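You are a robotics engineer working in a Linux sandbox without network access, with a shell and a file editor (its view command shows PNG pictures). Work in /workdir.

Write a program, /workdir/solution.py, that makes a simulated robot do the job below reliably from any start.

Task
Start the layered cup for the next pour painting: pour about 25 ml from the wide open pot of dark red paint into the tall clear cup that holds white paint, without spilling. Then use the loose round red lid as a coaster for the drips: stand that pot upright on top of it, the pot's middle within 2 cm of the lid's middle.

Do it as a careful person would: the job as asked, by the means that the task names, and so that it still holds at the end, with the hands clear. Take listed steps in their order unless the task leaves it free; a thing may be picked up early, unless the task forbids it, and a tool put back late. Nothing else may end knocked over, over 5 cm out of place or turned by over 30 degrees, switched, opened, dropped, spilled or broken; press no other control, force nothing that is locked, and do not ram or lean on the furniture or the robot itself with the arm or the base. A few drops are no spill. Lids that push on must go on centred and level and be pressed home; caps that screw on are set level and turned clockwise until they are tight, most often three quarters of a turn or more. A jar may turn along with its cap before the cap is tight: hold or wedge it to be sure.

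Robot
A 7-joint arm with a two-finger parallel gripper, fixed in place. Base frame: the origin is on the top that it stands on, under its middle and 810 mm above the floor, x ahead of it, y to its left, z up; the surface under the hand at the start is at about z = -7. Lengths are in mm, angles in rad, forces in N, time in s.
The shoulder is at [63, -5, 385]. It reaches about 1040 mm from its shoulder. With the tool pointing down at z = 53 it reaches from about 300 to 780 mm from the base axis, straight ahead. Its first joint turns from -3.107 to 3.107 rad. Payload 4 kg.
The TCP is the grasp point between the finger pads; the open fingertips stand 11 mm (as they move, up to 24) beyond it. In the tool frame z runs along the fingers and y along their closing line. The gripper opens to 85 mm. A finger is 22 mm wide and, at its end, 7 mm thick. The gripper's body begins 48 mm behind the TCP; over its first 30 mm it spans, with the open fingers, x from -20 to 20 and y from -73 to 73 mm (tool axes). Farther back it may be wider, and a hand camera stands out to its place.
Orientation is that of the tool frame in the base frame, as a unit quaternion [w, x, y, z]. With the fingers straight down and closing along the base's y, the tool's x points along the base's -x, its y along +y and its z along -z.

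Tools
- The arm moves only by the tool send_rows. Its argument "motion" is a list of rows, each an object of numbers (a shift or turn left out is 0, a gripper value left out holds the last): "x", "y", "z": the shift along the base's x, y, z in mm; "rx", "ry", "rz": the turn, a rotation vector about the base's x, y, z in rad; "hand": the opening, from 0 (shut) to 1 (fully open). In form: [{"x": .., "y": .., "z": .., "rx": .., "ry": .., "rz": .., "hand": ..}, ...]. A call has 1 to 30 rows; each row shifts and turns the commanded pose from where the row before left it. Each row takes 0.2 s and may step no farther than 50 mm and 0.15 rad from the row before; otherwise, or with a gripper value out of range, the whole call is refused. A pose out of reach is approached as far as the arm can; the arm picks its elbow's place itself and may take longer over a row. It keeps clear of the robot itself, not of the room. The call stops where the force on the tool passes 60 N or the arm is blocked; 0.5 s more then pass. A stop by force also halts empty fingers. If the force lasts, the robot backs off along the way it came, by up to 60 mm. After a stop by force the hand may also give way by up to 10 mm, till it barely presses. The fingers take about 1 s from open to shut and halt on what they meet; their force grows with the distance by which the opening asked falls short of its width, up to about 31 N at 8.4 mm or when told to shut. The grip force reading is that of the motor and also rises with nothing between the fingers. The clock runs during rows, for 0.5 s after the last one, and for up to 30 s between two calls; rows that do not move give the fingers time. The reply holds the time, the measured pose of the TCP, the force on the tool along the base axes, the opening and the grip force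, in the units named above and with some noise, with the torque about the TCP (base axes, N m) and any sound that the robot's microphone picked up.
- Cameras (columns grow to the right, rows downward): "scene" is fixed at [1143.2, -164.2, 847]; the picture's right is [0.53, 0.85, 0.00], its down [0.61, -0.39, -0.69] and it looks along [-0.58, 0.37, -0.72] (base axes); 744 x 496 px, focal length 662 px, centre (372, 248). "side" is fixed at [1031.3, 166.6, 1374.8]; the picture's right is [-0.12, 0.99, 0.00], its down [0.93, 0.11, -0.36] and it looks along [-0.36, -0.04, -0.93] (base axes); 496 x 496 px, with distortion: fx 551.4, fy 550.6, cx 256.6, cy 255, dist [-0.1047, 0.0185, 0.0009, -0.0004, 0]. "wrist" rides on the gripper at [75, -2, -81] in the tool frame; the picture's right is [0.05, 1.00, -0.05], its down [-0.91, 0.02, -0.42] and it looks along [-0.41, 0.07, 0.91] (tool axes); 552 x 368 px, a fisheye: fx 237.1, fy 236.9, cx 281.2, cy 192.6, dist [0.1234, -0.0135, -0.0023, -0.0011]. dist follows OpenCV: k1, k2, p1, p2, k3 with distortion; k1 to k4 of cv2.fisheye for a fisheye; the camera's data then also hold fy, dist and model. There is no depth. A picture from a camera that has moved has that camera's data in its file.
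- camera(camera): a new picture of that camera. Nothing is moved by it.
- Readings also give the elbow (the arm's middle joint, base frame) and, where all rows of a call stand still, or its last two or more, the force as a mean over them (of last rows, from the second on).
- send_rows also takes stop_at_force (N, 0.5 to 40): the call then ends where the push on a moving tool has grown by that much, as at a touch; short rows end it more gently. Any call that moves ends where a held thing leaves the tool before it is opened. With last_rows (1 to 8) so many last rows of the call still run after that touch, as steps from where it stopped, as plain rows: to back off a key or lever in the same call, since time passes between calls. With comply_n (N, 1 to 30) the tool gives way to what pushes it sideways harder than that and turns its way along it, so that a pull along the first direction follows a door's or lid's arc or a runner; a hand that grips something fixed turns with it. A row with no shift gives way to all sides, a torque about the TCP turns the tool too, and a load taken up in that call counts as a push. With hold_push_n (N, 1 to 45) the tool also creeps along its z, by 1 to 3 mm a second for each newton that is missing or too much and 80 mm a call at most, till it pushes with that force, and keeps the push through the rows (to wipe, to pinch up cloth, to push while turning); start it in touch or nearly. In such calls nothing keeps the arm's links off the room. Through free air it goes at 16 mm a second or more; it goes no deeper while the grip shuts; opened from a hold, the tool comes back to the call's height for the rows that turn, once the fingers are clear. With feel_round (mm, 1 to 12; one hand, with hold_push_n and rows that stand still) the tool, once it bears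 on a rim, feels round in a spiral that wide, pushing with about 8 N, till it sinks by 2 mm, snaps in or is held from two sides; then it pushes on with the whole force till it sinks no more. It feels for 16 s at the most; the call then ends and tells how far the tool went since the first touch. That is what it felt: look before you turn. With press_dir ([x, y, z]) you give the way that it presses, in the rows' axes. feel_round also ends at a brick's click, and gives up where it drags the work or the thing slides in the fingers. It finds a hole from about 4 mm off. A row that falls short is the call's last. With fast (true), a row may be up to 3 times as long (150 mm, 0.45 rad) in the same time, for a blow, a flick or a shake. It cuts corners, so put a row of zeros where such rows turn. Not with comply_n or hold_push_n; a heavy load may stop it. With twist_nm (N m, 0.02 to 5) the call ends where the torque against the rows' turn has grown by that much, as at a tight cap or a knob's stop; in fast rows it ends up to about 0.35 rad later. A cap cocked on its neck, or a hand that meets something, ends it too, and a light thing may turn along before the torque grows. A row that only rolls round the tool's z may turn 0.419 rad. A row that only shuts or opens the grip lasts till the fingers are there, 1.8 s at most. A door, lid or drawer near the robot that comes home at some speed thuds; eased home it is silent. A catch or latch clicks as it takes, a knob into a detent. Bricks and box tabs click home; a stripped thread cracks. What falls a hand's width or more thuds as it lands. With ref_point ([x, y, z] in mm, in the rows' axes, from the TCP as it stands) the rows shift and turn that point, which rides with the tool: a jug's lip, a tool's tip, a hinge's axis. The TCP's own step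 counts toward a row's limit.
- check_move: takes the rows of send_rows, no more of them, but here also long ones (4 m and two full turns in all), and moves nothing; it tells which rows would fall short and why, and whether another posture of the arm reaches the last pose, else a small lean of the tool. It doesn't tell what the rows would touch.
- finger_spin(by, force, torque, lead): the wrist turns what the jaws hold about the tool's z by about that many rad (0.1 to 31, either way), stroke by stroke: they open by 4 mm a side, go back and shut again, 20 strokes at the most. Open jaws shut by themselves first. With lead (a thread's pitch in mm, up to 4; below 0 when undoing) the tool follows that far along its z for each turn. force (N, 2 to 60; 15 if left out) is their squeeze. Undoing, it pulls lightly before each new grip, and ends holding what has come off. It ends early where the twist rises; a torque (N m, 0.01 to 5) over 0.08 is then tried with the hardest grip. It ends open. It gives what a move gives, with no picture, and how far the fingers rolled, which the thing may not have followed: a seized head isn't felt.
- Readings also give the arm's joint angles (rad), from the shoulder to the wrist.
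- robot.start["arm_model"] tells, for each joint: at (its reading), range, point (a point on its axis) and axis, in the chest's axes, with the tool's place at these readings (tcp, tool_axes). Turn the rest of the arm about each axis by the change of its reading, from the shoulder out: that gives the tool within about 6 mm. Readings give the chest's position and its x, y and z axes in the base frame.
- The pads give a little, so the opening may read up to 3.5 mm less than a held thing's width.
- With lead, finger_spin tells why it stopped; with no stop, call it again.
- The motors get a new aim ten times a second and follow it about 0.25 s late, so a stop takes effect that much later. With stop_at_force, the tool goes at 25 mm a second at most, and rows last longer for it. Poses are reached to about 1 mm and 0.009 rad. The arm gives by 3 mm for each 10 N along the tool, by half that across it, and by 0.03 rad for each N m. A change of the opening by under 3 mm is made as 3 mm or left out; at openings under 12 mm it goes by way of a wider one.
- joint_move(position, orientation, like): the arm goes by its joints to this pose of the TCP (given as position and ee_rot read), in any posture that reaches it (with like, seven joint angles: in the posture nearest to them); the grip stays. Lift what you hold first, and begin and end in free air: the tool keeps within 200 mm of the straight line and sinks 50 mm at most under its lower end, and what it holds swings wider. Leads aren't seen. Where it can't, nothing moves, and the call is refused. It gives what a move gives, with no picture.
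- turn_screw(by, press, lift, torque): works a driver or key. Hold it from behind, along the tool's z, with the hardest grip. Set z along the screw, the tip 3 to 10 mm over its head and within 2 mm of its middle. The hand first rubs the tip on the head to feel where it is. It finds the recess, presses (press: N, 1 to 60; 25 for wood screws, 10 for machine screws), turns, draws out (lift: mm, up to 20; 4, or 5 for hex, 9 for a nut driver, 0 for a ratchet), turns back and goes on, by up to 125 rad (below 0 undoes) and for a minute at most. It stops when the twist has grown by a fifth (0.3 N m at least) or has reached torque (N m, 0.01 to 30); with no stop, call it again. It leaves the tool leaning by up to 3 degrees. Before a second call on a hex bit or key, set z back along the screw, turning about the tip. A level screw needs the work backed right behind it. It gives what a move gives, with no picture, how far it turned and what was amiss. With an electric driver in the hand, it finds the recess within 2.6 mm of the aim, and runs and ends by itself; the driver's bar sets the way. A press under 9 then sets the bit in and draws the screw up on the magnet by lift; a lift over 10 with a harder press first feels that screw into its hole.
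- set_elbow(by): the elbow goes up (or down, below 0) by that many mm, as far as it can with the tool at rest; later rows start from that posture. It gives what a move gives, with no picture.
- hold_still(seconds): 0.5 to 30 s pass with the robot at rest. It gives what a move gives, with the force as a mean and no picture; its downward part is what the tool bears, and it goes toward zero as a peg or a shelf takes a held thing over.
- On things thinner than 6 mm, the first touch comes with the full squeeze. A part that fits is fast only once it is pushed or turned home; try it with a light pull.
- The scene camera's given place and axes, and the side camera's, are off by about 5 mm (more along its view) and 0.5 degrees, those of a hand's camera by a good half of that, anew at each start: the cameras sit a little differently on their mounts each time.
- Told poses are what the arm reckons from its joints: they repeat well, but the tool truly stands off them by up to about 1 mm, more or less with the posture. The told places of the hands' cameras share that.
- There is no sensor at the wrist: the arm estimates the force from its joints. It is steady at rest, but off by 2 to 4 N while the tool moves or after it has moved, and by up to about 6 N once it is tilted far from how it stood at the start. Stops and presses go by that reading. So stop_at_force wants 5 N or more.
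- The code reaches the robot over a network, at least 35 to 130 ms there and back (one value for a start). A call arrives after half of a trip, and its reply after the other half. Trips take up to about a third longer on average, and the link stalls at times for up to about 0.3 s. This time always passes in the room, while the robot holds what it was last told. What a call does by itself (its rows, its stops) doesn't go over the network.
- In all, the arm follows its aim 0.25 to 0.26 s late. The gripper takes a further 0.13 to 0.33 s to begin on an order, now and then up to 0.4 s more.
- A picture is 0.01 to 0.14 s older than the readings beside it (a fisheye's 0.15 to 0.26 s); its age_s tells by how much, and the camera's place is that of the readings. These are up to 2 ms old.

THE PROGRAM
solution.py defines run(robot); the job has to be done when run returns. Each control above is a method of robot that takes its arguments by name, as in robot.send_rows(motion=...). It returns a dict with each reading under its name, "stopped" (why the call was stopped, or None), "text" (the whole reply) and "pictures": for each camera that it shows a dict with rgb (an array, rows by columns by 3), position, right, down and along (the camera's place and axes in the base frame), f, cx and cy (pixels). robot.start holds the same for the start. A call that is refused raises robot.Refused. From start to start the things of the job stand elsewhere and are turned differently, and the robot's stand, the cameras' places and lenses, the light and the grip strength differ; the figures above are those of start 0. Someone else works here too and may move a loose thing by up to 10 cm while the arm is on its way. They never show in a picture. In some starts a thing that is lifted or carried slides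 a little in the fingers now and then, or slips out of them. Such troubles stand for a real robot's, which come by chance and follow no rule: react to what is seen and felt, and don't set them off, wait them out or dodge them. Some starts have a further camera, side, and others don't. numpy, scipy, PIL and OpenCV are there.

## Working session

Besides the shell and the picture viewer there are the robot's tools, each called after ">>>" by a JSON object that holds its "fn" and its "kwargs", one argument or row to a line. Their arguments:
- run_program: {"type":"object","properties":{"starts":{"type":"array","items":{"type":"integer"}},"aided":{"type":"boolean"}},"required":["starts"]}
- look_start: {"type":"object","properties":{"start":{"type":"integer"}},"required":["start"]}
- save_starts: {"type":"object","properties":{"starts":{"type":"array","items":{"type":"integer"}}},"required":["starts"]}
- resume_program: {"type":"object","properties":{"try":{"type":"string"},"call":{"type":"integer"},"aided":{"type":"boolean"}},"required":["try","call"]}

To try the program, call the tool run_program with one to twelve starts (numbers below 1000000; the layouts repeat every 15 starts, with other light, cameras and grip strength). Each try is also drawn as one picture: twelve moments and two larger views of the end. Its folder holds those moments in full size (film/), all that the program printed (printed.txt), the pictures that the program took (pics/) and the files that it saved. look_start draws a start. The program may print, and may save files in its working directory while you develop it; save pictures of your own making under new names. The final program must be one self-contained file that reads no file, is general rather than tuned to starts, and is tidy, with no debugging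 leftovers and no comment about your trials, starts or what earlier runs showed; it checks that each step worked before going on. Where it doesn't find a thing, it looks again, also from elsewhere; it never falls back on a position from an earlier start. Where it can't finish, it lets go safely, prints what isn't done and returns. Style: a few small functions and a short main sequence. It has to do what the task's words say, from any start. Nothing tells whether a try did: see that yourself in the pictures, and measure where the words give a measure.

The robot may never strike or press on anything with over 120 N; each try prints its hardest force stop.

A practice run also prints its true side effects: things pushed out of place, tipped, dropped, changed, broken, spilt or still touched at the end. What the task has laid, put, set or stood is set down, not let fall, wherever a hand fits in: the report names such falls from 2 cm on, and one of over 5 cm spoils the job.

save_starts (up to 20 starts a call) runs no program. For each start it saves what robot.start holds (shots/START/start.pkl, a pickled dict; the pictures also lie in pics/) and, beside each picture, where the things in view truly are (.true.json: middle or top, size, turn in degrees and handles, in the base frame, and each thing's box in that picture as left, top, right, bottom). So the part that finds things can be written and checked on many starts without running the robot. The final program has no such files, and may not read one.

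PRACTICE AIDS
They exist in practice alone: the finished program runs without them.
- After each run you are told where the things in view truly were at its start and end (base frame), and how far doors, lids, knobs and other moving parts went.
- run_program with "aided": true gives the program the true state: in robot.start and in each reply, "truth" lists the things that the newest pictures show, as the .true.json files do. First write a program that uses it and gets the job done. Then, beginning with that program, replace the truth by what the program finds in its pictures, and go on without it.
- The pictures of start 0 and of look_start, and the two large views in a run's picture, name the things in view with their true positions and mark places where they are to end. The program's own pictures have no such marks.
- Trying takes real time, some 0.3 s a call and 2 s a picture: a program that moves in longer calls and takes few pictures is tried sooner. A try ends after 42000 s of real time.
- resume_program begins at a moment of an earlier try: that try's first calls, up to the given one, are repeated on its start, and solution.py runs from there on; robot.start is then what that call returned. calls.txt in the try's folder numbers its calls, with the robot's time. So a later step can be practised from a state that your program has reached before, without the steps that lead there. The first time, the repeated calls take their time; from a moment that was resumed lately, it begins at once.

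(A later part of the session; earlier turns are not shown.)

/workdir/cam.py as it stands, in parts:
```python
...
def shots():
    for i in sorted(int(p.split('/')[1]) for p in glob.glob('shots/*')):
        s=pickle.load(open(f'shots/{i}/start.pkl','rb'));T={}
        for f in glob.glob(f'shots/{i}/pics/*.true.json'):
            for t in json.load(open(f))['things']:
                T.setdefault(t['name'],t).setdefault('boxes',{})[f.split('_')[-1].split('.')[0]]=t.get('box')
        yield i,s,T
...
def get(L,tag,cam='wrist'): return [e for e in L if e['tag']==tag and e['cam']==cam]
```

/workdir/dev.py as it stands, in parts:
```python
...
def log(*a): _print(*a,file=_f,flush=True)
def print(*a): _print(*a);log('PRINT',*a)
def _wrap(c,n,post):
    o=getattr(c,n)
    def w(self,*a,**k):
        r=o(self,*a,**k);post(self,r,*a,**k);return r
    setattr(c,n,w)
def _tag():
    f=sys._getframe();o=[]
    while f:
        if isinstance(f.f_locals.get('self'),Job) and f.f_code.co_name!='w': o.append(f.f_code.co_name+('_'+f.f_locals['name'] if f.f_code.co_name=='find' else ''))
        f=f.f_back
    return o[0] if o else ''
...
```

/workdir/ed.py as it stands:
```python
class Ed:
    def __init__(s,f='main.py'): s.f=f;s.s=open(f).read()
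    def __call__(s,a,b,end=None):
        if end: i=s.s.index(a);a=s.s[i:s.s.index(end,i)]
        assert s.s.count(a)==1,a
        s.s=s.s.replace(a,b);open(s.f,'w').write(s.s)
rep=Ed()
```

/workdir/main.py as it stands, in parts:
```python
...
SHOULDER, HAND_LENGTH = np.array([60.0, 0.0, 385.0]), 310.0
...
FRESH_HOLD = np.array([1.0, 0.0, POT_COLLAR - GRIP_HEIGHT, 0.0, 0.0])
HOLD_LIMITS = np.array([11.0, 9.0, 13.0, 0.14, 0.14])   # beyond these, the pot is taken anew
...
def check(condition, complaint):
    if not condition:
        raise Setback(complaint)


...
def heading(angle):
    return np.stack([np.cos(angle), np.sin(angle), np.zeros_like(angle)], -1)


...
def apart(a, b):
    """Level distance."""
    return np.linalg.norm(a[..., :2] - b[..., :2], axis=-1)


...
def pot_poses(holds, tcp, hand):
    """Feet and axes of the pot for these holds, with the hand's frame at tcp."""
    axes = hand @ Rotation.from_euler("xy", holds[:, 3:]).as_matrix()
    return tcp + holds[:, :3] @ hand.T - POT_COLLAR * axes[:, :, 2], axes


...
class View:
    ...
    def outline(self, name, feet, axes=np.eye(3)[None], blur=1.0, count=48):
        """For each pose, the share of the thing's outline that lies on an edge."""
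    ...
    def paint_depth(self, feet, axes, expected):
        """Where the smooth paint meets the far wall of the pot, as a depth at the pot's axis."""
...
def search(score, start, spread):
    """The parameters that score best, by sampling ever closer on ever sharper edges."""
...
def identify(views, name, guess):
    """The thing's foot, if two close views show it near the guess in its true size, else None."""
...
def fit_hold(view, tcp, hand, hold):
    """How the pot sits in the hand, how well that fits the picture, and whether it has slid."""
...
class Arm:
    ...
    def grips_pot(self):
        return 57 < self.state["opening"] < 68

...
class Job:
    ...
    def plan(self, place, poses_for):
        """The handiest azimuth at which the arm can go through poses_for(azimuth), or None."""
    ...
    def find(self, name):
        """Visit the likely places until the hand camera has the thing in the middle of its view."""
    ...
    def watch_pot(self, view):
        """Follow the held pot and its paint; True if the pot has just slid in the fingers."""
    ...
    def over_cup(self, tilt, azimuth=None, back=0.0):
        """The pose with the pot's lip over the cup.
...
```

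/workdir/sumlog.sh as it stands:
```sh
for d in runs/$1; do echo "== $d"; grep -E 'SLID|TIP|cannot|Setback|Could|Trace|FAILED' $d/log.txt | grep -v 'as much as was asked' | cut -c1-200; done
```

```bash
cd /workdir && cp main.py main_v2.py && python - <<'E'
from ed import rep
rep('def fit_hold','''def fit_hold(view, tcp, hand, hold, turning=False):
    """How the pot sits in the hand, starting from a hold, and how well that fits the picture."""
    def score(tries, blur):
        return view.outline("pot", *pot_poses(tries, tcp, hand), blur)

    spread = [3, 1.5, 3, 0.03, 0.07] if turning else [2, 1.5, 2, 1e-5, 1e-5]
    seen, fit = search(score, hold, spread)
    if turning and fit < 0.62:
        rough, _ = search(score, hold - [0, 0, 10, 0, 0], [6, 2, 12, 0.02, 0.04])
        sunk, sunk_fit = search(score, rough, spread)
        if sunk_fit > fit + 0.1:
            seen, fit = sunk, sunk_fit
    return (seen if fit > 0.4 else hold), fit


''','# ---------------------------------------------------------------- motion')
rep('    def watch_pot','''    def watch_pot(self, view):
        """Follow the held pot and its paint; True if the pot has just slid in the fingers."""
        if not self.holding:
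            return False
        check(self.arm.grips_pot(), "the pot slipped out")
        tcp, hand, upright = self.arm.position, self.arm.hand, abs(self.arm.aim[4]) < 0.55
        hold, fit = fit_hold(view, tcp, hand, self.hold)
        slid = fit < 0.5 or np.linalg.norm(hold - self.hold) > 1.5
        if slid or (self.leans and upright):
            hold, _ = fit_hold(view, tcp, hand, self.hold, turning=True)
            self.leans = [hold[3:]] + ([] if slid else self.leans)
            lean = LEAN_TRUST * np.median(self.leans, axis=0)
            hold, fit = fit_hold(view, tcp, hand, np.r_[hold[:3], lean])
        self.hold, self.held_well = hold, fit > 0.4 and (abs(hold - FRESH_HOLD) < HOLD_LIMITS).all()
        if upright:
            self.depths.append(view.paint_depth(*pot_poses(hold[None], tcp, hand), self.goal_depth))
        return slid

''','    # Taking the pot')
rep('HOLD_LIMITS =','''HOLD_LIMITS = np.array([11.0, 9.0, 13.0, 0.07, 0.06])   # beyond these, the pot is taken anew
LEAN_TRUST = 0.5                  # the outline hardly changes with a small lean: go half by it
''','\n\nclass Setback')
rep('''        self.hold, self.holding, self.held_well, self.has_slid = FRESH_HOLD, False, False, False
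''','''        self.hold, self.holding, self.held_well = FRESH_HOLD, False, False
        self.leans = []              # readings of the pot's roll and pitch since it last slid
''')
rep('''        self.holding, self.has_slid, self.extra_tilt''','''        self.holding, self.leans, self.depths = True, [], []
        self.extra_tilt, self.flowed_out = 0.0, False
        self.watch_pot(view)
''','        for height in (35')
rep('''    def confirm(self''','''    def place_of(self, name):
        return self.places[name] if name in self.places else self.find(name)

    def confirm(self, name, view):
        """Make sure that the thing is still in its place, and refine that place, or forget it."""
        place, fit = search(lambda feet, blur: view.outline(name, feet, blur=blur),
                            self.places.pop(name), [4, 4, 3])
''','        check(fit > 0.55')
rep('self.plan(self.find("cup"), way)','self.plan(self.place_of("cup"), way)')
rep('        lid = self.find("lid")','        lid = self.place_of("lid")')
rep('''            return [self.over_cup(0, azimuth, 110), self.over_cup(0, azimuth), self.over_cup(1, azimuth)]''',
'''            return [self.over_cup(tilt, azimuth, back) for tilt, back in ((0, 110), (0, 0), (1, 0))]''')
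rep('reversed(range(6))','reversed(range(8))')
E
sed -n '/^class Job/,$p' main.py
```

```text
class Job:
    def __init__(self, robot):
        self.arm, self.cameras = Arm(robot), list(robot.start["pictures"])
        self.start_bearing = bearing(self.arm.position)
        views = [View(robot.start["pictures"][name]) for name in self.cameras if name != "wrist"]
        self.leads = {name: likely_places(views, name)[:3] for name in PROFILES}
        self.places = {}             # where each thing was last seen standing
        self.hold, self.holding, self.held_well = FRESH_HOLD, False, False
        self.leans = []              # readings of the pot's roll and pitch since it last slid
        self.depths = []             # readings of the paint's depth since the pot was last tipped
        self.goal_depth = None       # the depth that is to be left; set when the pour begins
        self.extra_tilt, self.flowed_out = 0.0, False

    def plan(self, place, poses_for):
        """The handiest azimuth at which the arm can go through poses_for(azimuth), or None."""
        options = []
        for swing in np.radians(np.arange(-150, 151, 15)):
            azimuth = bearing(place) + swing
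            worst = max(awkwardness(pose, self.places.get("cup")) for pose in poses_for(azimuth))
            options.append((worst + abs(swing) + 0.2 * abs(azimuth - self.arm.aim[3]), azimuth))
        for cost, azimuth in sorted(options):
            if np.isfinite(cost) and self.arm.reaches(*poses_for(azimuth)):
                return azimuth
        return None

    def over(self, place, azimuth, height, back=0.0, side=0.0):
        """The pose with the upright pot's foot that high over the place, or short of it."""
        return hand_pose(self.hold, place + frame(azimuth, 0) @ [-back, side, height], azimuth)

    def rise(self):
        x, y, z, azimuth, tip = self.arm.aim
        self.arm.move(np.array([x, y, max(z, TRAVEL_HEIGHT), azimuth, tip]))

    # Finding things

    def guesses(self, name):
        """Where it was thought to be, then what new pictures show, also with the arm elsewhere."""
        yield from self.leads[name]
        for turn in (None, 0.0, -0.5, 0.5):
            if turn is not None:
                azimuth = self.start_bearing + turn
                pose = self.over(540 * heading(azimuth), azimuth, TRAVEL_HEIGHT + 100)
                if self.arm.reaches(pose):
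                    yield from likely_places([self.arm.look_from(pose)], name)[:2]
            views = [self.arm.look(camera) for camera in self.cameras if camera != "wrist"]
            yield from likely_places(views, name)[:2]

    def inspect(self, name, guess):
        """Look at a place from two sides; the thing's foot if it stands near there, else None."""
        def lookouts(azimuth):
            return [self.over(guess, azimuth, TRAVEL_HEIGHT, 110, side) for side in (-45, 45)]

        azimuth = self.plan(guess, lookouts)
        if azimuth is None:
            return None
        views = [self.arm.look_from(pose) for pose in lookouts(azimuth)]
        self.watch_pot(views[-1])
        return identify(views, name, guess)

    def find(self, name):
        """Visit the likely places until the hand camera has the thing in the middle of its view."""
        for guess in self.guesses(name):
            place = self.inspect(name, guess)
            if place is not None and apart(place, guess) > 45:
                guess, place = place, self.inspect(name, place)
            if place is not None and apart(place, guess) <= 45:
                self.places[name], self.leads[name] = place, [place]
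                return place
        raise Setback(f"the {name} was not found")

    def place_of(self, name):
        return self.places[name] if name in self.places else self.find(name)

    def confirm(self, name, view):
        """Make sure that the thing is still in its place, and refine that place, or forget it."""
        place, fit = search(lambda feet, blur: view.outline(name, feet, blur=blur),
                            self.places.pop(name), [4, 4, 3])
        check(fit > 0.55, f"the {name} is not where it was")
        self.places[name] = place
        return place

    def watch_pot(self, view):
        """Follow the held pot and its paint; True if the pot has just slid in the fingers."""
        if not self.holding:
            return False
        check(self.arm.grips_pot(), "the pot slipped out")
        tcp, hand, upright = self.arm.position, self.arm.hand, abs(self.arm.aim[4]) < 0.55
        hold, fit = fit_hold(view, tcp, hand, self.hold)
        slid = fit < 0.5 or np.linalg.norm(hold - self.hold) > 1.5
        if slid or (self.leans and upright):
            hold, _ = fit_hold(view, tcp, hand, self.hold, turning=True)
            self.leans = [hold[3:]] + ([] if slid else self.leans)
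            lean = LEAN_TRUST * np.median(self.leans, axis=0)
            hold, fit = fit_hold(view, tcp, hand, np.r_[hold[:3], lean])
        self.hold, self.held_well = hold, fit > 0.4 and (abs(hold - FRESH_HOLD) < HOLD_LIMITS).all()
        if upright:
            self.depths.append(view.paint_depth(*pot_poses(hold[None], tcp, hand), self.goal_depth))
        return slid

    # Taking the pot and letting it go

    def pick_up(self):
        arm, pot = self.arm, self.find("pot")
        azimuth = self.plan(pot, lambda azimuth: [self.over(pot, azimuth, h) for h in (130, 0)])
        check(azimuth is not None, "the pot is out of reach")
        for height in (130, 50):
            pot = self.confirm("pot", arm.look_from(self.over(pot, azimuth, height)))
        arm.move(self.over(pot, azimuth, 38), self.over(pot, azimuth, 0), step=5, stop_at_force=12)
        arm.grip(54)
        check(arm.grips_pot(), "the fingers missed the pot")
        view = arm.look()
        pot = self.confirm("pot", view)
        self.hold = np.r_[arm.hand.T @ (pot + POT_COLLAR * UP - arm.position), 0, 0]
        self.holding, self.leans, self.depths = True, [], []
        self.extra_tilt, self.flowed_out = 0.0, False
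        self.watch_pot(view)
        for height in (35, TRAVEL_HEIGHT):
            self.watch_pot(arm.look_from(self.over(pot, azimuth, height), step=16))
            check(self.held_well, "the pot slid in the fingers")

    def set_down(self, place, azimuth):
        """Lower the pot until it bears on the place, and let go."""
        arm, bottom = self.arm, self.over(place, azimuth, -14)
        arm.move(self.over(place, azimuth, 22), step=15)
        for force in (6, 9):
            if arm.grips_pot() and arm.position[2] - bottom[2] > 20:
                arm.try_move(bottom, step=2.5, stop_at_force=force)
        self.places["pot"], self.leads["pot"] = place, [place]
        self.let_go()

    def let_go(self):
        self.arm.grip(85)
        self.holding, self.hold = False, FRESH_HOLD
        self.rise()

    def put_back(self):
        place, azimuth = self.places["pot"], self.arm.aim[3]
        if apart(self.arm.position, place) > 30:
            self.rise()
            azimuth = self.plan(place, lambda azimuth: [self.over(place, azimuth, h) for h in (150, 0)])
            check(azimuth is not None, "the pot's place is out of reach")
            self.watch_pot(self.arm.look_from(self.over(place, azimuth, 150)))
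        self.set_down(place, azimuth)

    def recover(self, keep_pot=True):
        """After a setback: get the hand up, empty or with the pot held well."""
        self.arm.wait(0.5)
        if not (self.holding and self.arm.grips_pot()):
            self.let_go()
        elif self.held_well and keep_pot:
            self.rise()
        else:
            self.put_back()

    # Pouring

    def over_cup(self, tilt, azimuth=None, back=0.0):
        """The pose with the pot's lip over the cup.

        The pot tips away from the hand for a near cup and toward it for a far one. The farthest
        cups are reached only with the pot tilted a little."""
        cup, table = self.places["cup"], self.places["pot"][2]
        azimuth = self.arm.aim[3] if azimuth is None else azimuth
        way = 1 if apart(cup, SHOULDER) < 560 else -1
        tilt = max(tilt, np.interp(apart(cup, SHOULDER) - back, [800, 940], [0, 0.42]))
        lip = cup + (8 * way - back) * heading(azimuth)
        lip[2] = table + CUP_HEIGHT + 28 + POT_HEIGHT * np.cos(tilt)
        return hand_pose(self.hold, lip, azimuth, way * tilt, (way * POT_MOUTH, 0, POT_HEIGHT))

    def bring_to_cup(self):
        def way(azimuth):
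            return [self.over_cup(tilt, azimuth, back) for tilt, back in ((0, 110), (0, 0), (1, 0))]

        azimuth = self.plan(self.place_of("cup"), way)
        check(azimuth is not None, "the cup is out of reach")
        view = self.arm.look_from(way(azimuth)[0])
        self.confirm("cup", view)
        self.watch_pot(view)
        self.watch_pot(self.arm.look_from(self.over_cup(0), step=18))

    def tip(self, tilt):
        """Tip the pot until the flow has died down, or until the pot slides. Then let it drain."""
        try:
            self.arm.move(*[self.over_cup(part * tilt) for part in (0.3, 0.65, 1)], turn=0.08)
            end, slid = self.arm.state["time_s"] + 5, False
            while self.arm.state["time_s"] < end and not slid:
                self.arm.wait(0.5)
                slid = self.watch_pot(self.arm.look())
            self.flowed_out = not slid
        finally:
            self.arm.try_move(self.over_cup(0.65 * tilt), self.over_cup(0.3), turn=0.13)
        self.arm.wait(4)
        self.watch_pot(self.arm.look())
        self.depths = []
        for _ in range(3):
            self.watch_pot(self.arm.look_from(self.over_cup(0)))

    def missing(self):
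        """How much paint has still to be poured."""
        return volume(np.median(self.depths)) - volume(self.goal_depth)

    def poured_enough(self):
        """A pour that ran its course is topped up only if the paint left is clearly too much."""
        if self.flowed_out:
            return self.missing() < 6.5 or self.extra_tilt > 0.1
        return self.goal_depth and self.held_well and self.missing() < 2

    # The steps

    def survey(self):
        self.find("lid")
        self.find("cup")

    def pour(self):
        if not self.holding:
            self.pick_up()
        self.bring_to_cup()
        for _ in range(5):
            if self.poured_enough():
                break
            check(self.held_well, "the pot slid in the fingers")
            if not self.goal_depth:
                self.goal_depth = depth_of(volume(np.median(self.depths)) - AMOUNT - WALL_FILM)
            if self.flowed_out:
                self.extra_tilt += min(self.missing(), 10) * TILT_PER_ML
            self.tip(np.interp(self.goal_depth, DEPTHS_LEFT, TILTS) + self.extra_tilt)
        print(f"Poured about {AMOUNT - self.missing():.0f} of {AMOUNT:.0f} ml.")

    def stand_on_lid(self):
        def way(azimuth):
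            return [self.over(lid, azimuth, 120, 80), self.over(lid, azimuth, 0)]

        if not self.holding:
            self.pick_up()
        self.rise()
        lid = self.place_of("lid")
        azimuth = self.plan(lid, way)
        check(azimuth is not None, "the lid is out of reach")
        view = self.arm.look_from(way(azimuth)[0])
        top = self.confirm("lid", view) + LID_HEIGHT * UP
        self.watch_pot(view)
        self.set_down(top, azimuth)
        view = self.arm.look_from(self.over(lid, azimuth, 150, 120))
        offset = apart(self.confirm("pot", view), top)
        check(view.red_share(top, 30.5) > 0.85, "the lid is not under the pot")
        check(offset < 14, "the pot stands off the lid's middle")
        print(f"The pot stands on the lid, {offset:.0f} mm from its middle.")


def attempt(job, step):
    """Do a step, beginning it again after a setback. After the last one, let go safely."""
    for tries_left in reversed(range(8)):
        try:
            step()
            return True
        except (Setback, job.arm.robot.Refused) as setback:
            print(f"Setback: {setback}")
        try:
            job.recover(keep_pot=tries_left > 0)
        except (Setback, job.arm.robot.Refused) as setback:
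            print(f"Could not get the hand clear: {setback}")
    return False


def run(robot):
    job = Job(robot)
    if not (attempt(job, job.survey) and attempt(job, job.pour)):
        print("Not done: pouring 25 ml into the cup, and standing the pot on the lid.")
    elif not attempt(job, job.stand_on_lid):
        print("Not done: standing the pot on the lid.")
```

```bash
cd /workdir && python - <<'E'
from ed import rep
rep('''        return identify(views, name, guess)
''','''        if name == "pot":
            self.mind_cup(identify(views, "cup", guess))
        return identify(views, name, guess)

    def mind_cup(self, place):
        """Note the cup if it has turned up beside the pot, where the hand has to spare it."""
        if place is not None and apart(place, self.places.get("cup", SHOULDER)) > 15:
            self.places["cup"], self.leads["cup"] = place, [place]
''')
E
cat t30.py; python - <<'E'
from cam import *
for i,s,T in shots():
    q=s['joint angles']
    if q[1]<0.05 or abs(q[2])>.9 or s['position'][2]<230: print(i,s['position'],q,s['ee_rot'])
E
python t30.py | tail -12
```

```text
from cam import shots,foot,POT,LID,CUP;from main import *;import time,sys,pickle
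from multiprocessing import Pool
from mot import tool_axes,LEAN
assert np.allclose(tool_axes(0,LEAN),GRIP)
cv2.setNumThreads(1)
def job(a):
    i,s,T=a;out=[]
    for cams in (('scene',),('scene','side')):
        if not all(c in s['pictures'] for c in cams): continue
        V=[View(s['pictures'][c]) for c in cams]
        for n,N in (('pot',POT),('lid',LID),('cup',CUP)):
            d=[apart(p,foot(T[N])) for p in likely_places(V,n)[:12]];k=next((k for k,x in enumerate(d) if x<45),12)
            out.append((i,cams,n,k,d[k] if k<12 else 0))
    return out
if __name__=='__main__':
    t=time.time();R=sum(Pool(2).imap(job,shots()),[]);print(time.time()-t)
    for cams in (('scene',),('scene','side')):
        for n in PROFILES:
            X=[r for r in R if r[1:3]==(cams,n)];print(cams,n,np.bincount([r[3] for r in X]),np.percentile([r[4] for r in X],[50,90,100]),[(r[0],r[3]) for r in X if r[3]>0])
7 [475.9, 88.0, 422.7] [-0.475, 0.464, -1.066, 1.45, 0.405, 1.463, 2.552] [0.0, 0.0, 1.0, 0.0]
11 [528.0, 129.0, 404.3] [-0.258, 0.6, -0.969, 1.288, 0.485, 1.494, 2.48] [0.0, 0.001, 1.0, 0.0]
16 [458.3, -39.1, 392.7] [2.135, -0.853, 1.363, 1.656, 0.834, 1.67, 2.377] [0.0, 0.0, 1.0, 0.0]
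20 [541.6, 42.1, 344.4] [-0.449, 0.637, -0.935, 1.433, 0.515, 1.33, 2.627] [0.0, 0.0, 1.0, 0.0]
24 [537.1, 83.7, 343.8] [-0.37, 0.648, -0.96, 1.431, 0.534, 1.335, 2.525] [0.0, 0.0, 1.0, 0.0]
33 [542.1, 38.4, 359.4] [-0.454, 0.62, -0.93, 1.401, 0.49, 1.361, 2.656] [0.0, 0.0, 1.0, 0.003]
40 [473.9, 59.3, 380.2] [-0.525, 0.454, -0.99, 1.58, 0.387, 1.318, 2.625] [0.001, 0.0, 1.0, 0.001]
44 [543.2, 20.4, 358.0] [-0.611, 0.822, -1.351, 1.4, 0.796, 1.527, 2.456] [0.0, 0.0, 1.0, 0.001]
50 [453.6, 73.8, 439.0] [-0.585, 0.412, -1.143, 1.482, 0.374, 1.485, 2.583] [0.0, 0.0, 1.0, 0.0]
51 [547.2, 47.8, 367.6] [-0.436, 0.641, -0.97, 1.36, 0.524, 1.407, 2.62] [0.0, 0.0, 1.0, 0.0]
53 [484.6, -140.1, 384.8] [0.278, 0.442, 0.909, 1.515, -0.353, 1.36, -2.48] [-0.001, 0.0, 1.0, 0.001]
54 [460.0, 12.0, 394.1] [-0.81, 0.827, -1.703, 1.599, 0.824, 1.651, 2.267] [0.001, 0.001, 1.0, -0.001]
57 [432.0, -157.4, 412.5] [0.267, 0.297, 0.902, 1.59, -0.237, 1.372, -2.48] [0.0, 0.0, 1.0, 0.001]
59 [448.3, 103.0, 394.9] [-0.494, 0.44, -1.108, 1.592, 0.4, 1.36, 2.48] [0.0, 0.001, 1.0, 0.0]
1060 [447.7, 103.9, 408.6] [-0.501, 0.431, -1.122, 1.559, 0.393, 1.4, 2.489] [0.0, -0.001, 1.0, 0.0]
1062 [504.7, 96.8, 341.8] [-0.354, 0.565, -0.916, 1.539, 0.463, 1.267, 2.515] [-0.001, 0.0, 1.0, 0.0]
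1071 [399.0, 128.6, 381.2] [-0.436, 0.304, -1.025, 1.74, 0.272, 1.251, 2.487] [0.0, 0.0, 1.0, 0.0]
1077 [543.3, 14.5, 351.9] [-0.497, 0.621, -0.918, 1.419, 0.496, 1.342, 2.702] [0.0, 0.0, 1.0, 0.0]
500091 [474.6, 28.8, 355.3] [-0.745, 0.792, -1.529, 1.639, 0.796, 1.492, 2.299] [0.001, 0.0, 1.0, 0.0]
500099 [452.6, 38.6, 380.9] [-0.771, 0.73, -1.578, 1.649, 0.737, 1.517, 2.288] [0.002, -0.002, 1.0, -0.002]
486.85612416267395
('scene',) pot [98  2] [ 8.6  15.93 29.68] [(500097, 1), (500099, 1)]
('scene',) lid [99  1] [10.37 15.53 27.02] [(500094, 1)]
('scene',) cup [98  1  1] [ 8.57 16.59 28.16] [(0, 2), (55, 1)]
('scene', 'side') pot [100] [ 5.92 11.06 21.93] []
('scene', 'side') lid [100] [ 6.56 11.23 21.4 ] []
('scene', 'side') cup [100] [ 5.83 12.08 22.85] []
```

```bash
cd /workdir && cat > dev2.py <<'E'

_rng=np.random.default_rng();_done=set()
def _shift(job,n,lo=15):
    if n in _done: return
    _done.add(n);d=_rng.uniform(lo,100)*heading(_rng.uniform(0,7));job.places[n]=job.places[n]+d;job.leads[n]=[job.places[n]];log('SLID-belief',n,d)
_wrap(Job,'survey',lambda s,r:_shift(s,'lid'))
_wrap(Job,'pick_up',lambda s,r:_shift(s,'cup'))
_find=Job.find
def find(s,name):
    r=_find(s,name)
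    if name=='pot': _shift(s,'pot')
    return s.places[name]
Job.find=find
E
sed -i "s/co_name=='find'/co_name=='inspect'/" dev.py; cat main.py dev.py dev2.py > solution.py
```

```text
(no output)
```

>>> {"fn": "run_program", "kwargs": {
  "starts": [500097,500099,500094,55,54,49,41],
  "aided": true
}}

```text
start 500097: the program ran to its end; ended at 146 s after 123 calls; force stops 0; side effects: none; picture: runs/018_start500097/film.png
truly, at the start (base frame, mm): crimson paint pot middle [567.0, -82.0, 14.0], turned -179.0 degrees; white paint cup middle [350.0, 62.0, 43.0], turned 88.0 degrees; crimson paint lid middle [866.0, -27.0, -1.0], turned -153.0 degrees; mixing cup middle [294.0, -370.0, 36.0], turned -105.0 degrees; thin white paint pot middle [470.0, -331.0, 19.0], turned -50.0 degrees; stir stick middle [210.0, -441.0, 73.0], turned -176.0 degrees; mixing cup middle [373.0, -451.0, 36.0], turned -139.0 degrees; thin white paint lid middle [470.0, -331.0, -1.0], turned -50.0 degrees; stir stick middle [159.0, -445.0, 73.0], turned -176.0 degrees; magenta paint pot middle [484.0, -396.0, 19.0], turned 114.0 degrees; kitchen scale middle [139.0, -258.0, 2.0], turned -177.0 degrees; magenta paint lid middle [484.0, -396.0, -1.0], turned 114.0 degrees; stir stick middle [108.0, -449.0, 73.0], turned -176.0 degrees; gold paint pot middle [476.0, -475.0, 20.0], turned 100.0 degrees; stick holder middle [158.0, -435.0, 16.0], turned -176.0 degrees; kitchen scale tare button middle [81.0, -174.0, 12.0], slid to -0.0 (shut 0.0, open 2.0)
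truly, at the end (base frame, mm): crimson paint pot middle [868.0, -28.0, 25.0], turned -180.0 degrees; white paint cup middle [350.0, 62.0, 43.0], turned 88.0 degrees; crimson paint lid middle [866.0, -27.0, -1.0], turned -153.0 degrees; battery pack middle [909.0, -197.0, 26.0], turned -75.0 degrees; blower impeller middle [953.0, -194.0, 52.0], turned to -0.0 degrees (shut 0.0, open 360.0); mini blower middle [957.0, -224.0, 27.0], turned -75.0 degrees; blower switch middle [992.0, -187.0, 50.0], turned to 8.0 degrees (shut 8.0, open -8.0); wet painted panel middle [817.0, -415.0, 10.0], turned 126.0 degrees; thin white paint pot middle [470.0, -331.0, 19.0], turned -50.0 degrees; thin white paint lid middle [470.0, -331.0, -1.0], turned -50.0 degrees
truly, parts that move: kitchen scale tare button slides from 0 (shut) to 2 (open) mm: -0 at the start, -0 to -0 on the way, -0 at the end; blower switch turns from 8 (shut) to -8 (open) degrees: 8 at the start, 8 to 8 on the way, 8 at the end; blower impeller turns from 0 (shut) to 360 (open) degrees: -0 at the start, -0 to -0 on the way, -0 at the end
Setback: the cup is not where it was
Poured about 23 of 25 ml.
Setback: the lid is not where it was
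The pot stands on the lid, 5 mm from its middle.

start 500099: the program ran to its end; ended at 132 s after 121 calls; force stops 0; side effects: none; picture: runs/018_start500099/film.png
truly, at the start (base frame, mm): crimson paint pot middle [403.0, 392.0, 13.0], turned -44.0 degrees; white paint cup middle [306.0, 415.0, 42.0], turned 145.0 degrees; crimson paint lid middle [553.0, 551.0, -2.0], turned -167.0 degrees; mixing cup middle [429.0, -63.0, 35.0], turned -127.0 degrees; thin white paint pot middle [513.0, 72.0, 18.0], turned -1.0 degrees; magenta paint pot middle [571.0, 40.0, 18.0], turned 163.0 degrees; mixing cup middle [507.0, -124.0, 35.0], turned -132.0 degrees; thin white paint lid middle [513.0, 72.0, -3.0], turned -1.0 degrees; stir stick middle [427.0, -201.0, 72.0], turned -111.0 degrees; magenta paint lid middle [571.0, 40.0, -3.0], turned 163.0 degrees; gold paint pot middle [626.0, -17.0, 19.0], turned 149.0 degrees; stir stick middle [408.0, -249.0, 72.0], turned -111.0 degrees; gold paint lid middle [626.0, -17.0, -3.0], turned 149.0 degrees; small measuring cup middle [602.0, -126.0, 15.0], turned -163.0 degrees; purple paint pot middle [682.0, -58.0, 19.0], turned 149.0 degrees; kitchen scale middle [261.0, -112.0, 1.0], turned -133.0 degrees
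truly, at the end (base frame, mm): crimson paint pot middle [553.0, 550.0, 24.0], turned -132.0 degrees; white paint cup middle [306.0, 415.0, 42.0], turned 145.0 degrees; crimson paint lid middle [553.0, 551.0, -3.0], turned -167.0 degrees; battery pack middle [713.0, 445.0, 24.0], turned -23.0 degrees; blower impeller middle [737.0, 481.0, 50.0], turned to -0.0 degrees (shut 0.0, open 360.0); mini blower middle [764.0, 465.0, 26.0], turned -23.0 degrees; blower switch middle [757.0, 516.0, 49.0], turned to 8.0 degrees (shut 8.0, open -8.0); wet painted panel middle [797.0, 310.0, 9.0], turned -166.0 degrees; thin white paint pot middle [513.0, 72.0, 18.0], turned -1.0 degrees; thin white paint lid middle [513.0, 72.0, -3.0], turned -1.0 degrees
truly, parts that move: blower impeller turns from 0 (shut) to 360 (open) degrees: -0 at the start, -0 to -0 on the way, -0 at the end; blower switch turns from 8 (shut) to -8 (open) degrees: 8 at the start, 8 to 8 on the way, 8 at the end; kitchen scale tare button slides from 0 (shut) to 2 (open) mm: -0 at the start, -0 to -0 on the way, -0 at the end
Setback: the pot is not where it was
Setback: the cup is not where it was
Poured about 25 of 25 ml.
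The pot stands on the lid, 1 mm from its middle.

start 500094: the program ran to its end; ended at 143 s after 125 calls; force stops 0; side effects: none; picture: runs/018_start500094/film.png
truly, at the start (base frame, mm): crimson paint pot middle [486.0, 0.0, 18.0], turned -1.0 degrees; white paint cup middle [685.0, 26.0, 47.0], turned -91.0 degrees; crimson paint lid middle [358.0, 85.0, 2.0], turned 18.0 degrees; blower switch middle [218.0, 349.0, 54.0], turned to 8.0 degrees (shut 8.0, open -8.0); mini blower middle [259.0, 318.0, 30.0], turned 22.0 degrees; battery pack middle [237.0, 268.0, 29.0], turned 22.0 degrees; wet painted panel middle [348.0, 459.0, 14.0], turned -25.0 degrees
truly, at the end (base frame, mm): crimson paint pot middle [359.0, 87.0, 29.0], turned -158.0 degrees; white paint cup middle [685.0, 26.0, 47.0], turned -91.0 degrees; crimson paint lid middle [358.0, 85.0, 2.0], turned 18.0 degrees; battery pack middle [237.0, 268.0, 29.0], turned 22.0 degrees; mini blower middle [259.0, 318.0, 30.0], turned 22.0 degrees; wet painted panel middle [348.0, 459.0, 14.0], turned -25.0 degrees
truly, parts that move: blower switch turns from 8 (shut) to -8 (open) degrees: 8 at the start, 8 to 8 on the way, 8 at the end; blower impeller turns from 0 (shut) to 360 (open) degrees: -0 at the start, -0 to -0 on the way, -0 at the end
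Setback: the pot is not where it was
Setback: the cup is not where it was
Poured about 25 of 25 ml.
The pot stands on the lid, 3 mm from its middle.

start 55: the program ran to its end; ended at 120 s after 104 calls; force stops 0; side effects: none; picture: runs/018_start55/film.png
truly, at the start (base frame, mm): crimson paint pot middle [386.0, 278.0, 14.0], turned 35.0 degrees; white paint cup middle [484.0, 429.0, 43.0], turned -127.0 degrees; crimson paint lid middle [229.0, 260.0, -2.0], turned 32.0 degrees; battery pack middle [128.0, 378.0, 25.0], turned 99.0 degrees; blower impeller middle [84.0, 379.0, 51.0], turned to -0.0 degrees (shut 0.0, open 360.0); mini blower middle [83.0, 410.0, 26.0], turned 99.0 degrees; blower switch middle [45.0, 377.0, 50.0], turned to 8.0 degrees (shut 8.0, open -8.0)
truly, at the end (base frame, mm): crimson paint pot middle [229.0, 261.0, 25.0], turned 107.0 degrees; white paint cup middle [484.0, 429.0, 43.0], turned -127.0 degrees; crimson paint lid middle [229.0, 260.0, -2.0], turned 32.0 degrees; battery pack middle [128.0, 378.0, 25.0], turned 99.0 degrees; blower impeller middle [84.0, 379.0, 51.0], turned to -0.0 degrees (shut 0.0, open 360.0); mini blower middle [83.0, 410.0, 26.0], turned 99.0 degrees; blower switch middle [45.0, 377.0, 50.0], turned to 8.0 degrees (shut 8.0, open -8.0)
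truly, parts that move: blower impeller turns from 0 (shut) to 360 (open) degrees: -0 at the start, -0 to -0 on the way, -0 at the end; blower switch turns from 8 (shut) to -8 (open) degrees: 8 at the start, 8 to 8 on the way, 8 at the end
Setback: stopped in row 6: the held thing left the tool; the commanded pose is now the measured one
Poured about 25 of 25 ml.
The pot stands on the lid, 2 mm from its middle.

start 54: the program ran to its end; ended at 155 s after 144 calls; force stops 0; side effects: none; picture: runs/018_start54/film.png
truly, at the start (base frame, mm): crimson paint pot middle [486.0, 0.0, 18.0], turned -1.0 degrees; white paint cup middle [685.0, 26.0, 47.0], turned -91.0 degrees; crimson paint lid middle [358.0, 85.0, 2.0], turned 18.0 degrees
truly, at the end (base frame, mm): crimson paint pot middle [358.0, 85.0, 29.0], turned 60.0 degrees; white paint cup middle [685.0, 26.0, 47.0], turned -91.0 degrees; crimson paint lid middle [359.0, 86.0, 2.0], turned 17.0 degrees; battery pack middle [237.0, 268.0, 29.0], turned 22.0 degrees; blower impeller middle [229.0, 311.0, 55.0], turned to -0.0 degrees (shut 0.0, open 360.0); mini blower middle [259.0, 318.0, 30.0], turned 22.0 degrees; blower switch middle [218.0, 349.0, 54.0], turned to 8.0 degrees (shut 8.0, open -8.0)
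truly, parts that move: blower impeller turns from 0 (shut) to 360 (open) degrees: -0 at the start, -0 to -0 on the way, -0 at the end; blower switch turns from 8 (shut) to -8 (open) degrees: 8 at the start, 8 to 8 on the way, 8 at the end
Setback: the pot is not where it was
Setback: the cup is not where it was
Poured about 21 of 25 ml.
Setback: the lid is not where it was
The pot stands on the lid, 2 mm from its middle.

start 49: the program ran to its end; ended at 89 s after 76 calls; force stops 0; side effects: none; picture: runs/018_start49/film.png
truly, at the start (base frame, mm): crimson paint pot middle [385.0, 308.0, 19.0], turned -13.0 degrees; white paint cup middle [181.0, 207.0, 47.0], turned -135.0 degrees; crimson paint lid middle [627.0, 486.0, 3.0], turned 172.0 degrees
truly, at the end (base frame, mm): crimson paint pot middle [385.0, 310.0, 19.0], turned -14.0 degrees; white paint cup middle [181.0, 207.0, 47.0], turned -135.0 degrees; crimson paint lid middle [627.0, 486.0, 3.0], turned 172.0 degrees; thin white paint pot middle [510.0, 6.0, 23.0], turned -10.0 degrees; thin white paint lid middle [511.0, 7.0, 3.0], turned -15.0 degrees; battery pack middle [732.0, 382.0, 30.0], turned -107.0 degrees; blower impeller middle [771.0, 362.0, 56.0], turned to -0.0 degrees (shut 0.0, open 360.0); mini blower middle [758.0, 334.0, 31.0], turned -107.0 degrees; magenta paint pot middle [563.0, -33.0, 23.0], turned 154.0 degrees; mixing cup middle [424.0, -86.0, 40.0], turned -90.0 degrees; magenta paint lid middle [563.0, -33.0, 3.0], turned 154.0 degrees
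truly, parts that move: blower impeller turns from 0 (shut) to 360 (open) degrees: -0 at the start, -0 to -0 on the way, -0 at the end; blower switch turns from 8 (shut) to -8 (open) degrees: 8 at the start, 8 to 8 on the way, 8 at the end; kitchen scale tare button slides from 0 (shut) to 2 (open) mm: -0 at the start, -0 to -0 on the way, -0 at the end
Setback: the pot is not where it was
Setback: the cup is out of reach
Setback: the cup is out of reach
Setback: the cup is out of reach
Setback: the cup is out of reach
Setback: the cup is out of reach
Setback: the cup is out of reach
Setback: the cup is out of reach
Not done: pouring 25 ml into the cup, and standing the pot on the lid.

start 41: the program ran to its end; ended at 169 s after 143 calls; force stops 0; side effects: none; picture: runs/018_start41/film.png
truly, at the start (base frame, mm): crimson paint pot middle [639.0, -47.0, 21.0], turned 73.0 degrees; white paint cup middle [891.0, 73.0, 50.0], turned 125.0 degrees; crimson paint lid middle [373.0, 52.0, 5.0], turned 8.0 degrees
truly, at the end (base frame, mm): crimson paint pot middle [375.0, 51.0, 32.0], turned -168.0 degrees; white paint cup middle [891.0, 73.0, 50.0], turned 125.0 degrees; crimson paint lid middle [373.0, 52.0, 5.0], turned 8.0 degrees; battery pack middle [380.0, 224.0, 32.0], turned 94.0 degrees; blower impeller middle [337.0, 229.0, 58.0], turned to -0.0 degrees (shut 0.0, open 360.0); mini blower middle [339.0, 259.0, 33.0], turned 94.0 degrees; blower switch middle [297.0, 230.0, 57.0], turned to 8.0 degrees (shut 8.0, open -8.0)
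truly, parts that move: blower impeller turns from 0 (shut) to 360 (open) degrees: -0 at the start, -0 to -0 on the way, -0 at the end; blower switch turns from 8 (shut) to -8 (open) degrees: 8 at the start, 8 to 8 on the way, 8 at the end; kitchen scale tare button slides from 0 (shut) to 2 (open) mm: -0 at the start, -0 to -0 on the way, -0 at the end
Setback: the pot is not where it was
Setback: the cup is not where it was
Poured about 25 of 25 ml.
Setback: the lid is not where it was
The pot stands on the lid, 2 mm from its middle.
```

```bash
cd /workdir && bash sumlog.sh '018*'
```

```text
== runs/018_start41
SLID-belief lid [10.27 87.58  0.  ]
SLID-belief pot [66.45 31.06  0.  ]
PRINT Setback: the pot is not where it was
SLID-belief cup [ 66.84 -13.44   0.  ]
PRINT Setback: the cup is not where it was
TIP 46.6 goal 18.4 [28.7 28.9 28.5 28.6 28.4 28.4 27.6]
TIPPED True [18.5 18.5 19.1] missing 0.3
PRINT Setback: the lid is not where it was
watch 34 inspect_lid 144.5 [-7.49  2.81 14.1 ] [ 0.05 -2.08] SLID True [20.1]
watch 37 stand_on_lid 154.6 [-8.04  2.05 16.39] [-0.66 -2.96] SLID True [18.7]
== runs/018_start49
SLID-belief lid [ 69.15 -47.79   0.  ]
SLID-belief pot [ 80.23 -37.23   0.  ]
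PRINT Setback: the pot is not where it was
SLID-belief cup [-26.32 -25.16   0.  ]
PRINT Setback: the cup is out of reach
PRINT Setback: the cup is out of reach
PRINT Setback: the cup is out of reach
PRINT Setback: the cup is out of reach
PRINT Setback: the cup is out of reach
PRINT Setback: the cup is out of reach
PRINT Setback: the cup is out of reach
== runs/018_start500094
SLID-belief lid [-30.64  29.09   0.  ]
SLID-belief pot [48.25 70.8   0.  ]
PRINT Setback: the pot is not where it was
SLID-belief cup [ 11.55 -78.59   0.  ]
PRINT Setback: the cup is not where it was
TIP 47.0 goal 18.2 [27.8 27.8 28.8 28.4 28.2 28.3 28.3]
TIPPED True [18.  18.2 19.5] missing 0.1
  cannot [329.22 112.15  28.19   2.49   0.  ]
  cannot [329.1  111.88  28.19   2.23   0.  ]
  cannot [329.26 112.45  28.19   2.75   0.  ]
  cannot [328.91 111.64  28.19   1.97   0.  ]
== runs/018_start500097
SLID-belief lid [-63.03 -16.09   0.  ]
SLID-belief pot [-20.63 -19.86   0.  ]
SLID-belief cup [ 42.44 -71.63   0.  ]
PRINT Setback: the cup is not where it was
watch 13 inspect_cup 62.4 [-1.7   0.15  7.83] [ 0.63 -0.56] SLID True [28.3]
TIP 47.0 goal 18.2 [27.4 27.5 27.9 28.3 28.7 28.3 28.6]
TIPPED True [19.5 18.9 19.1] missing 2.3
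PRINT Setback: the lid is not where it was
watch 31 inspect_lid 128.8 [-3.98  0.99  5.22] [ 3.18 -1.68] SLID True [17.5]
== runs/018_start500099
SLID-belief lid [-1.7  20.93  0.  ]
SLID-belief pot [-45.23  43.47   0.  ]
PRINT Setback: the pot is not where it was
SLID-belief cup [-59.38 -17.98   0.  ]
PRINT Setback: the cup is not where it was
TIP 46.8 goal 18.3 [26.9 28.6 27.5 28.4 28.5 28.4 28.3]
TIPPED True [18.3 18.4 18.2] missing 0.0
== runs/018_start54
SLID-belief lid [63.79 -4.21  0.  ]
SLID-belief pot [-89.03   9.97   0.  ]
PRINT Setback: the pot is not where it was
SLID-belief cup [ 89.27 -22.02   0.  ]
PRINT Setback: the cup is not where it was
TIP 48.0 goal 17.6 [28.3 28.6 27.8 27.7 28.  27.5 27.5]
TIPPED True [18.  19.2 19.2] missing 3.9
PRINT Setback: the lid is not where it was
== runs/018_start55
SLID-belief lid [ -1.14 -19.69   0.  ]
SLID-belief pot [-35.41 -18.52   0.  ]
  move [384.25 273.77 226.97   2.04  -0.  ] err [  0.4   0.6 -96.9] [0.354, 0.738, -0.047, 1.974, -0.764, 0.604, 2.323] 51.2 37.5 stopped in row 6: the held thing left the tool; the commanded pose is 
PRINT Setback: stopped in row 6: the held thing left the tool; the commanded pose is now the measured one
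SLID-belief cup [ 19.92 -17.75   0.  ]
watch 17 bring_to_cup 70.6 [ 3.41  4.43 10.89] [-0.7   0.04] SLID True [27.7]
TIP 48.2 goal 17.5 [24.3 24.4 28.2 27.7 27.9]
TIPPED True [17.4 17.5 17.4] missing -0.2
watch 28 stand_on_lid 106.2 [ 4.75  3.99 12.23] [-1.21 -0.48] SLID True [17.7]
```

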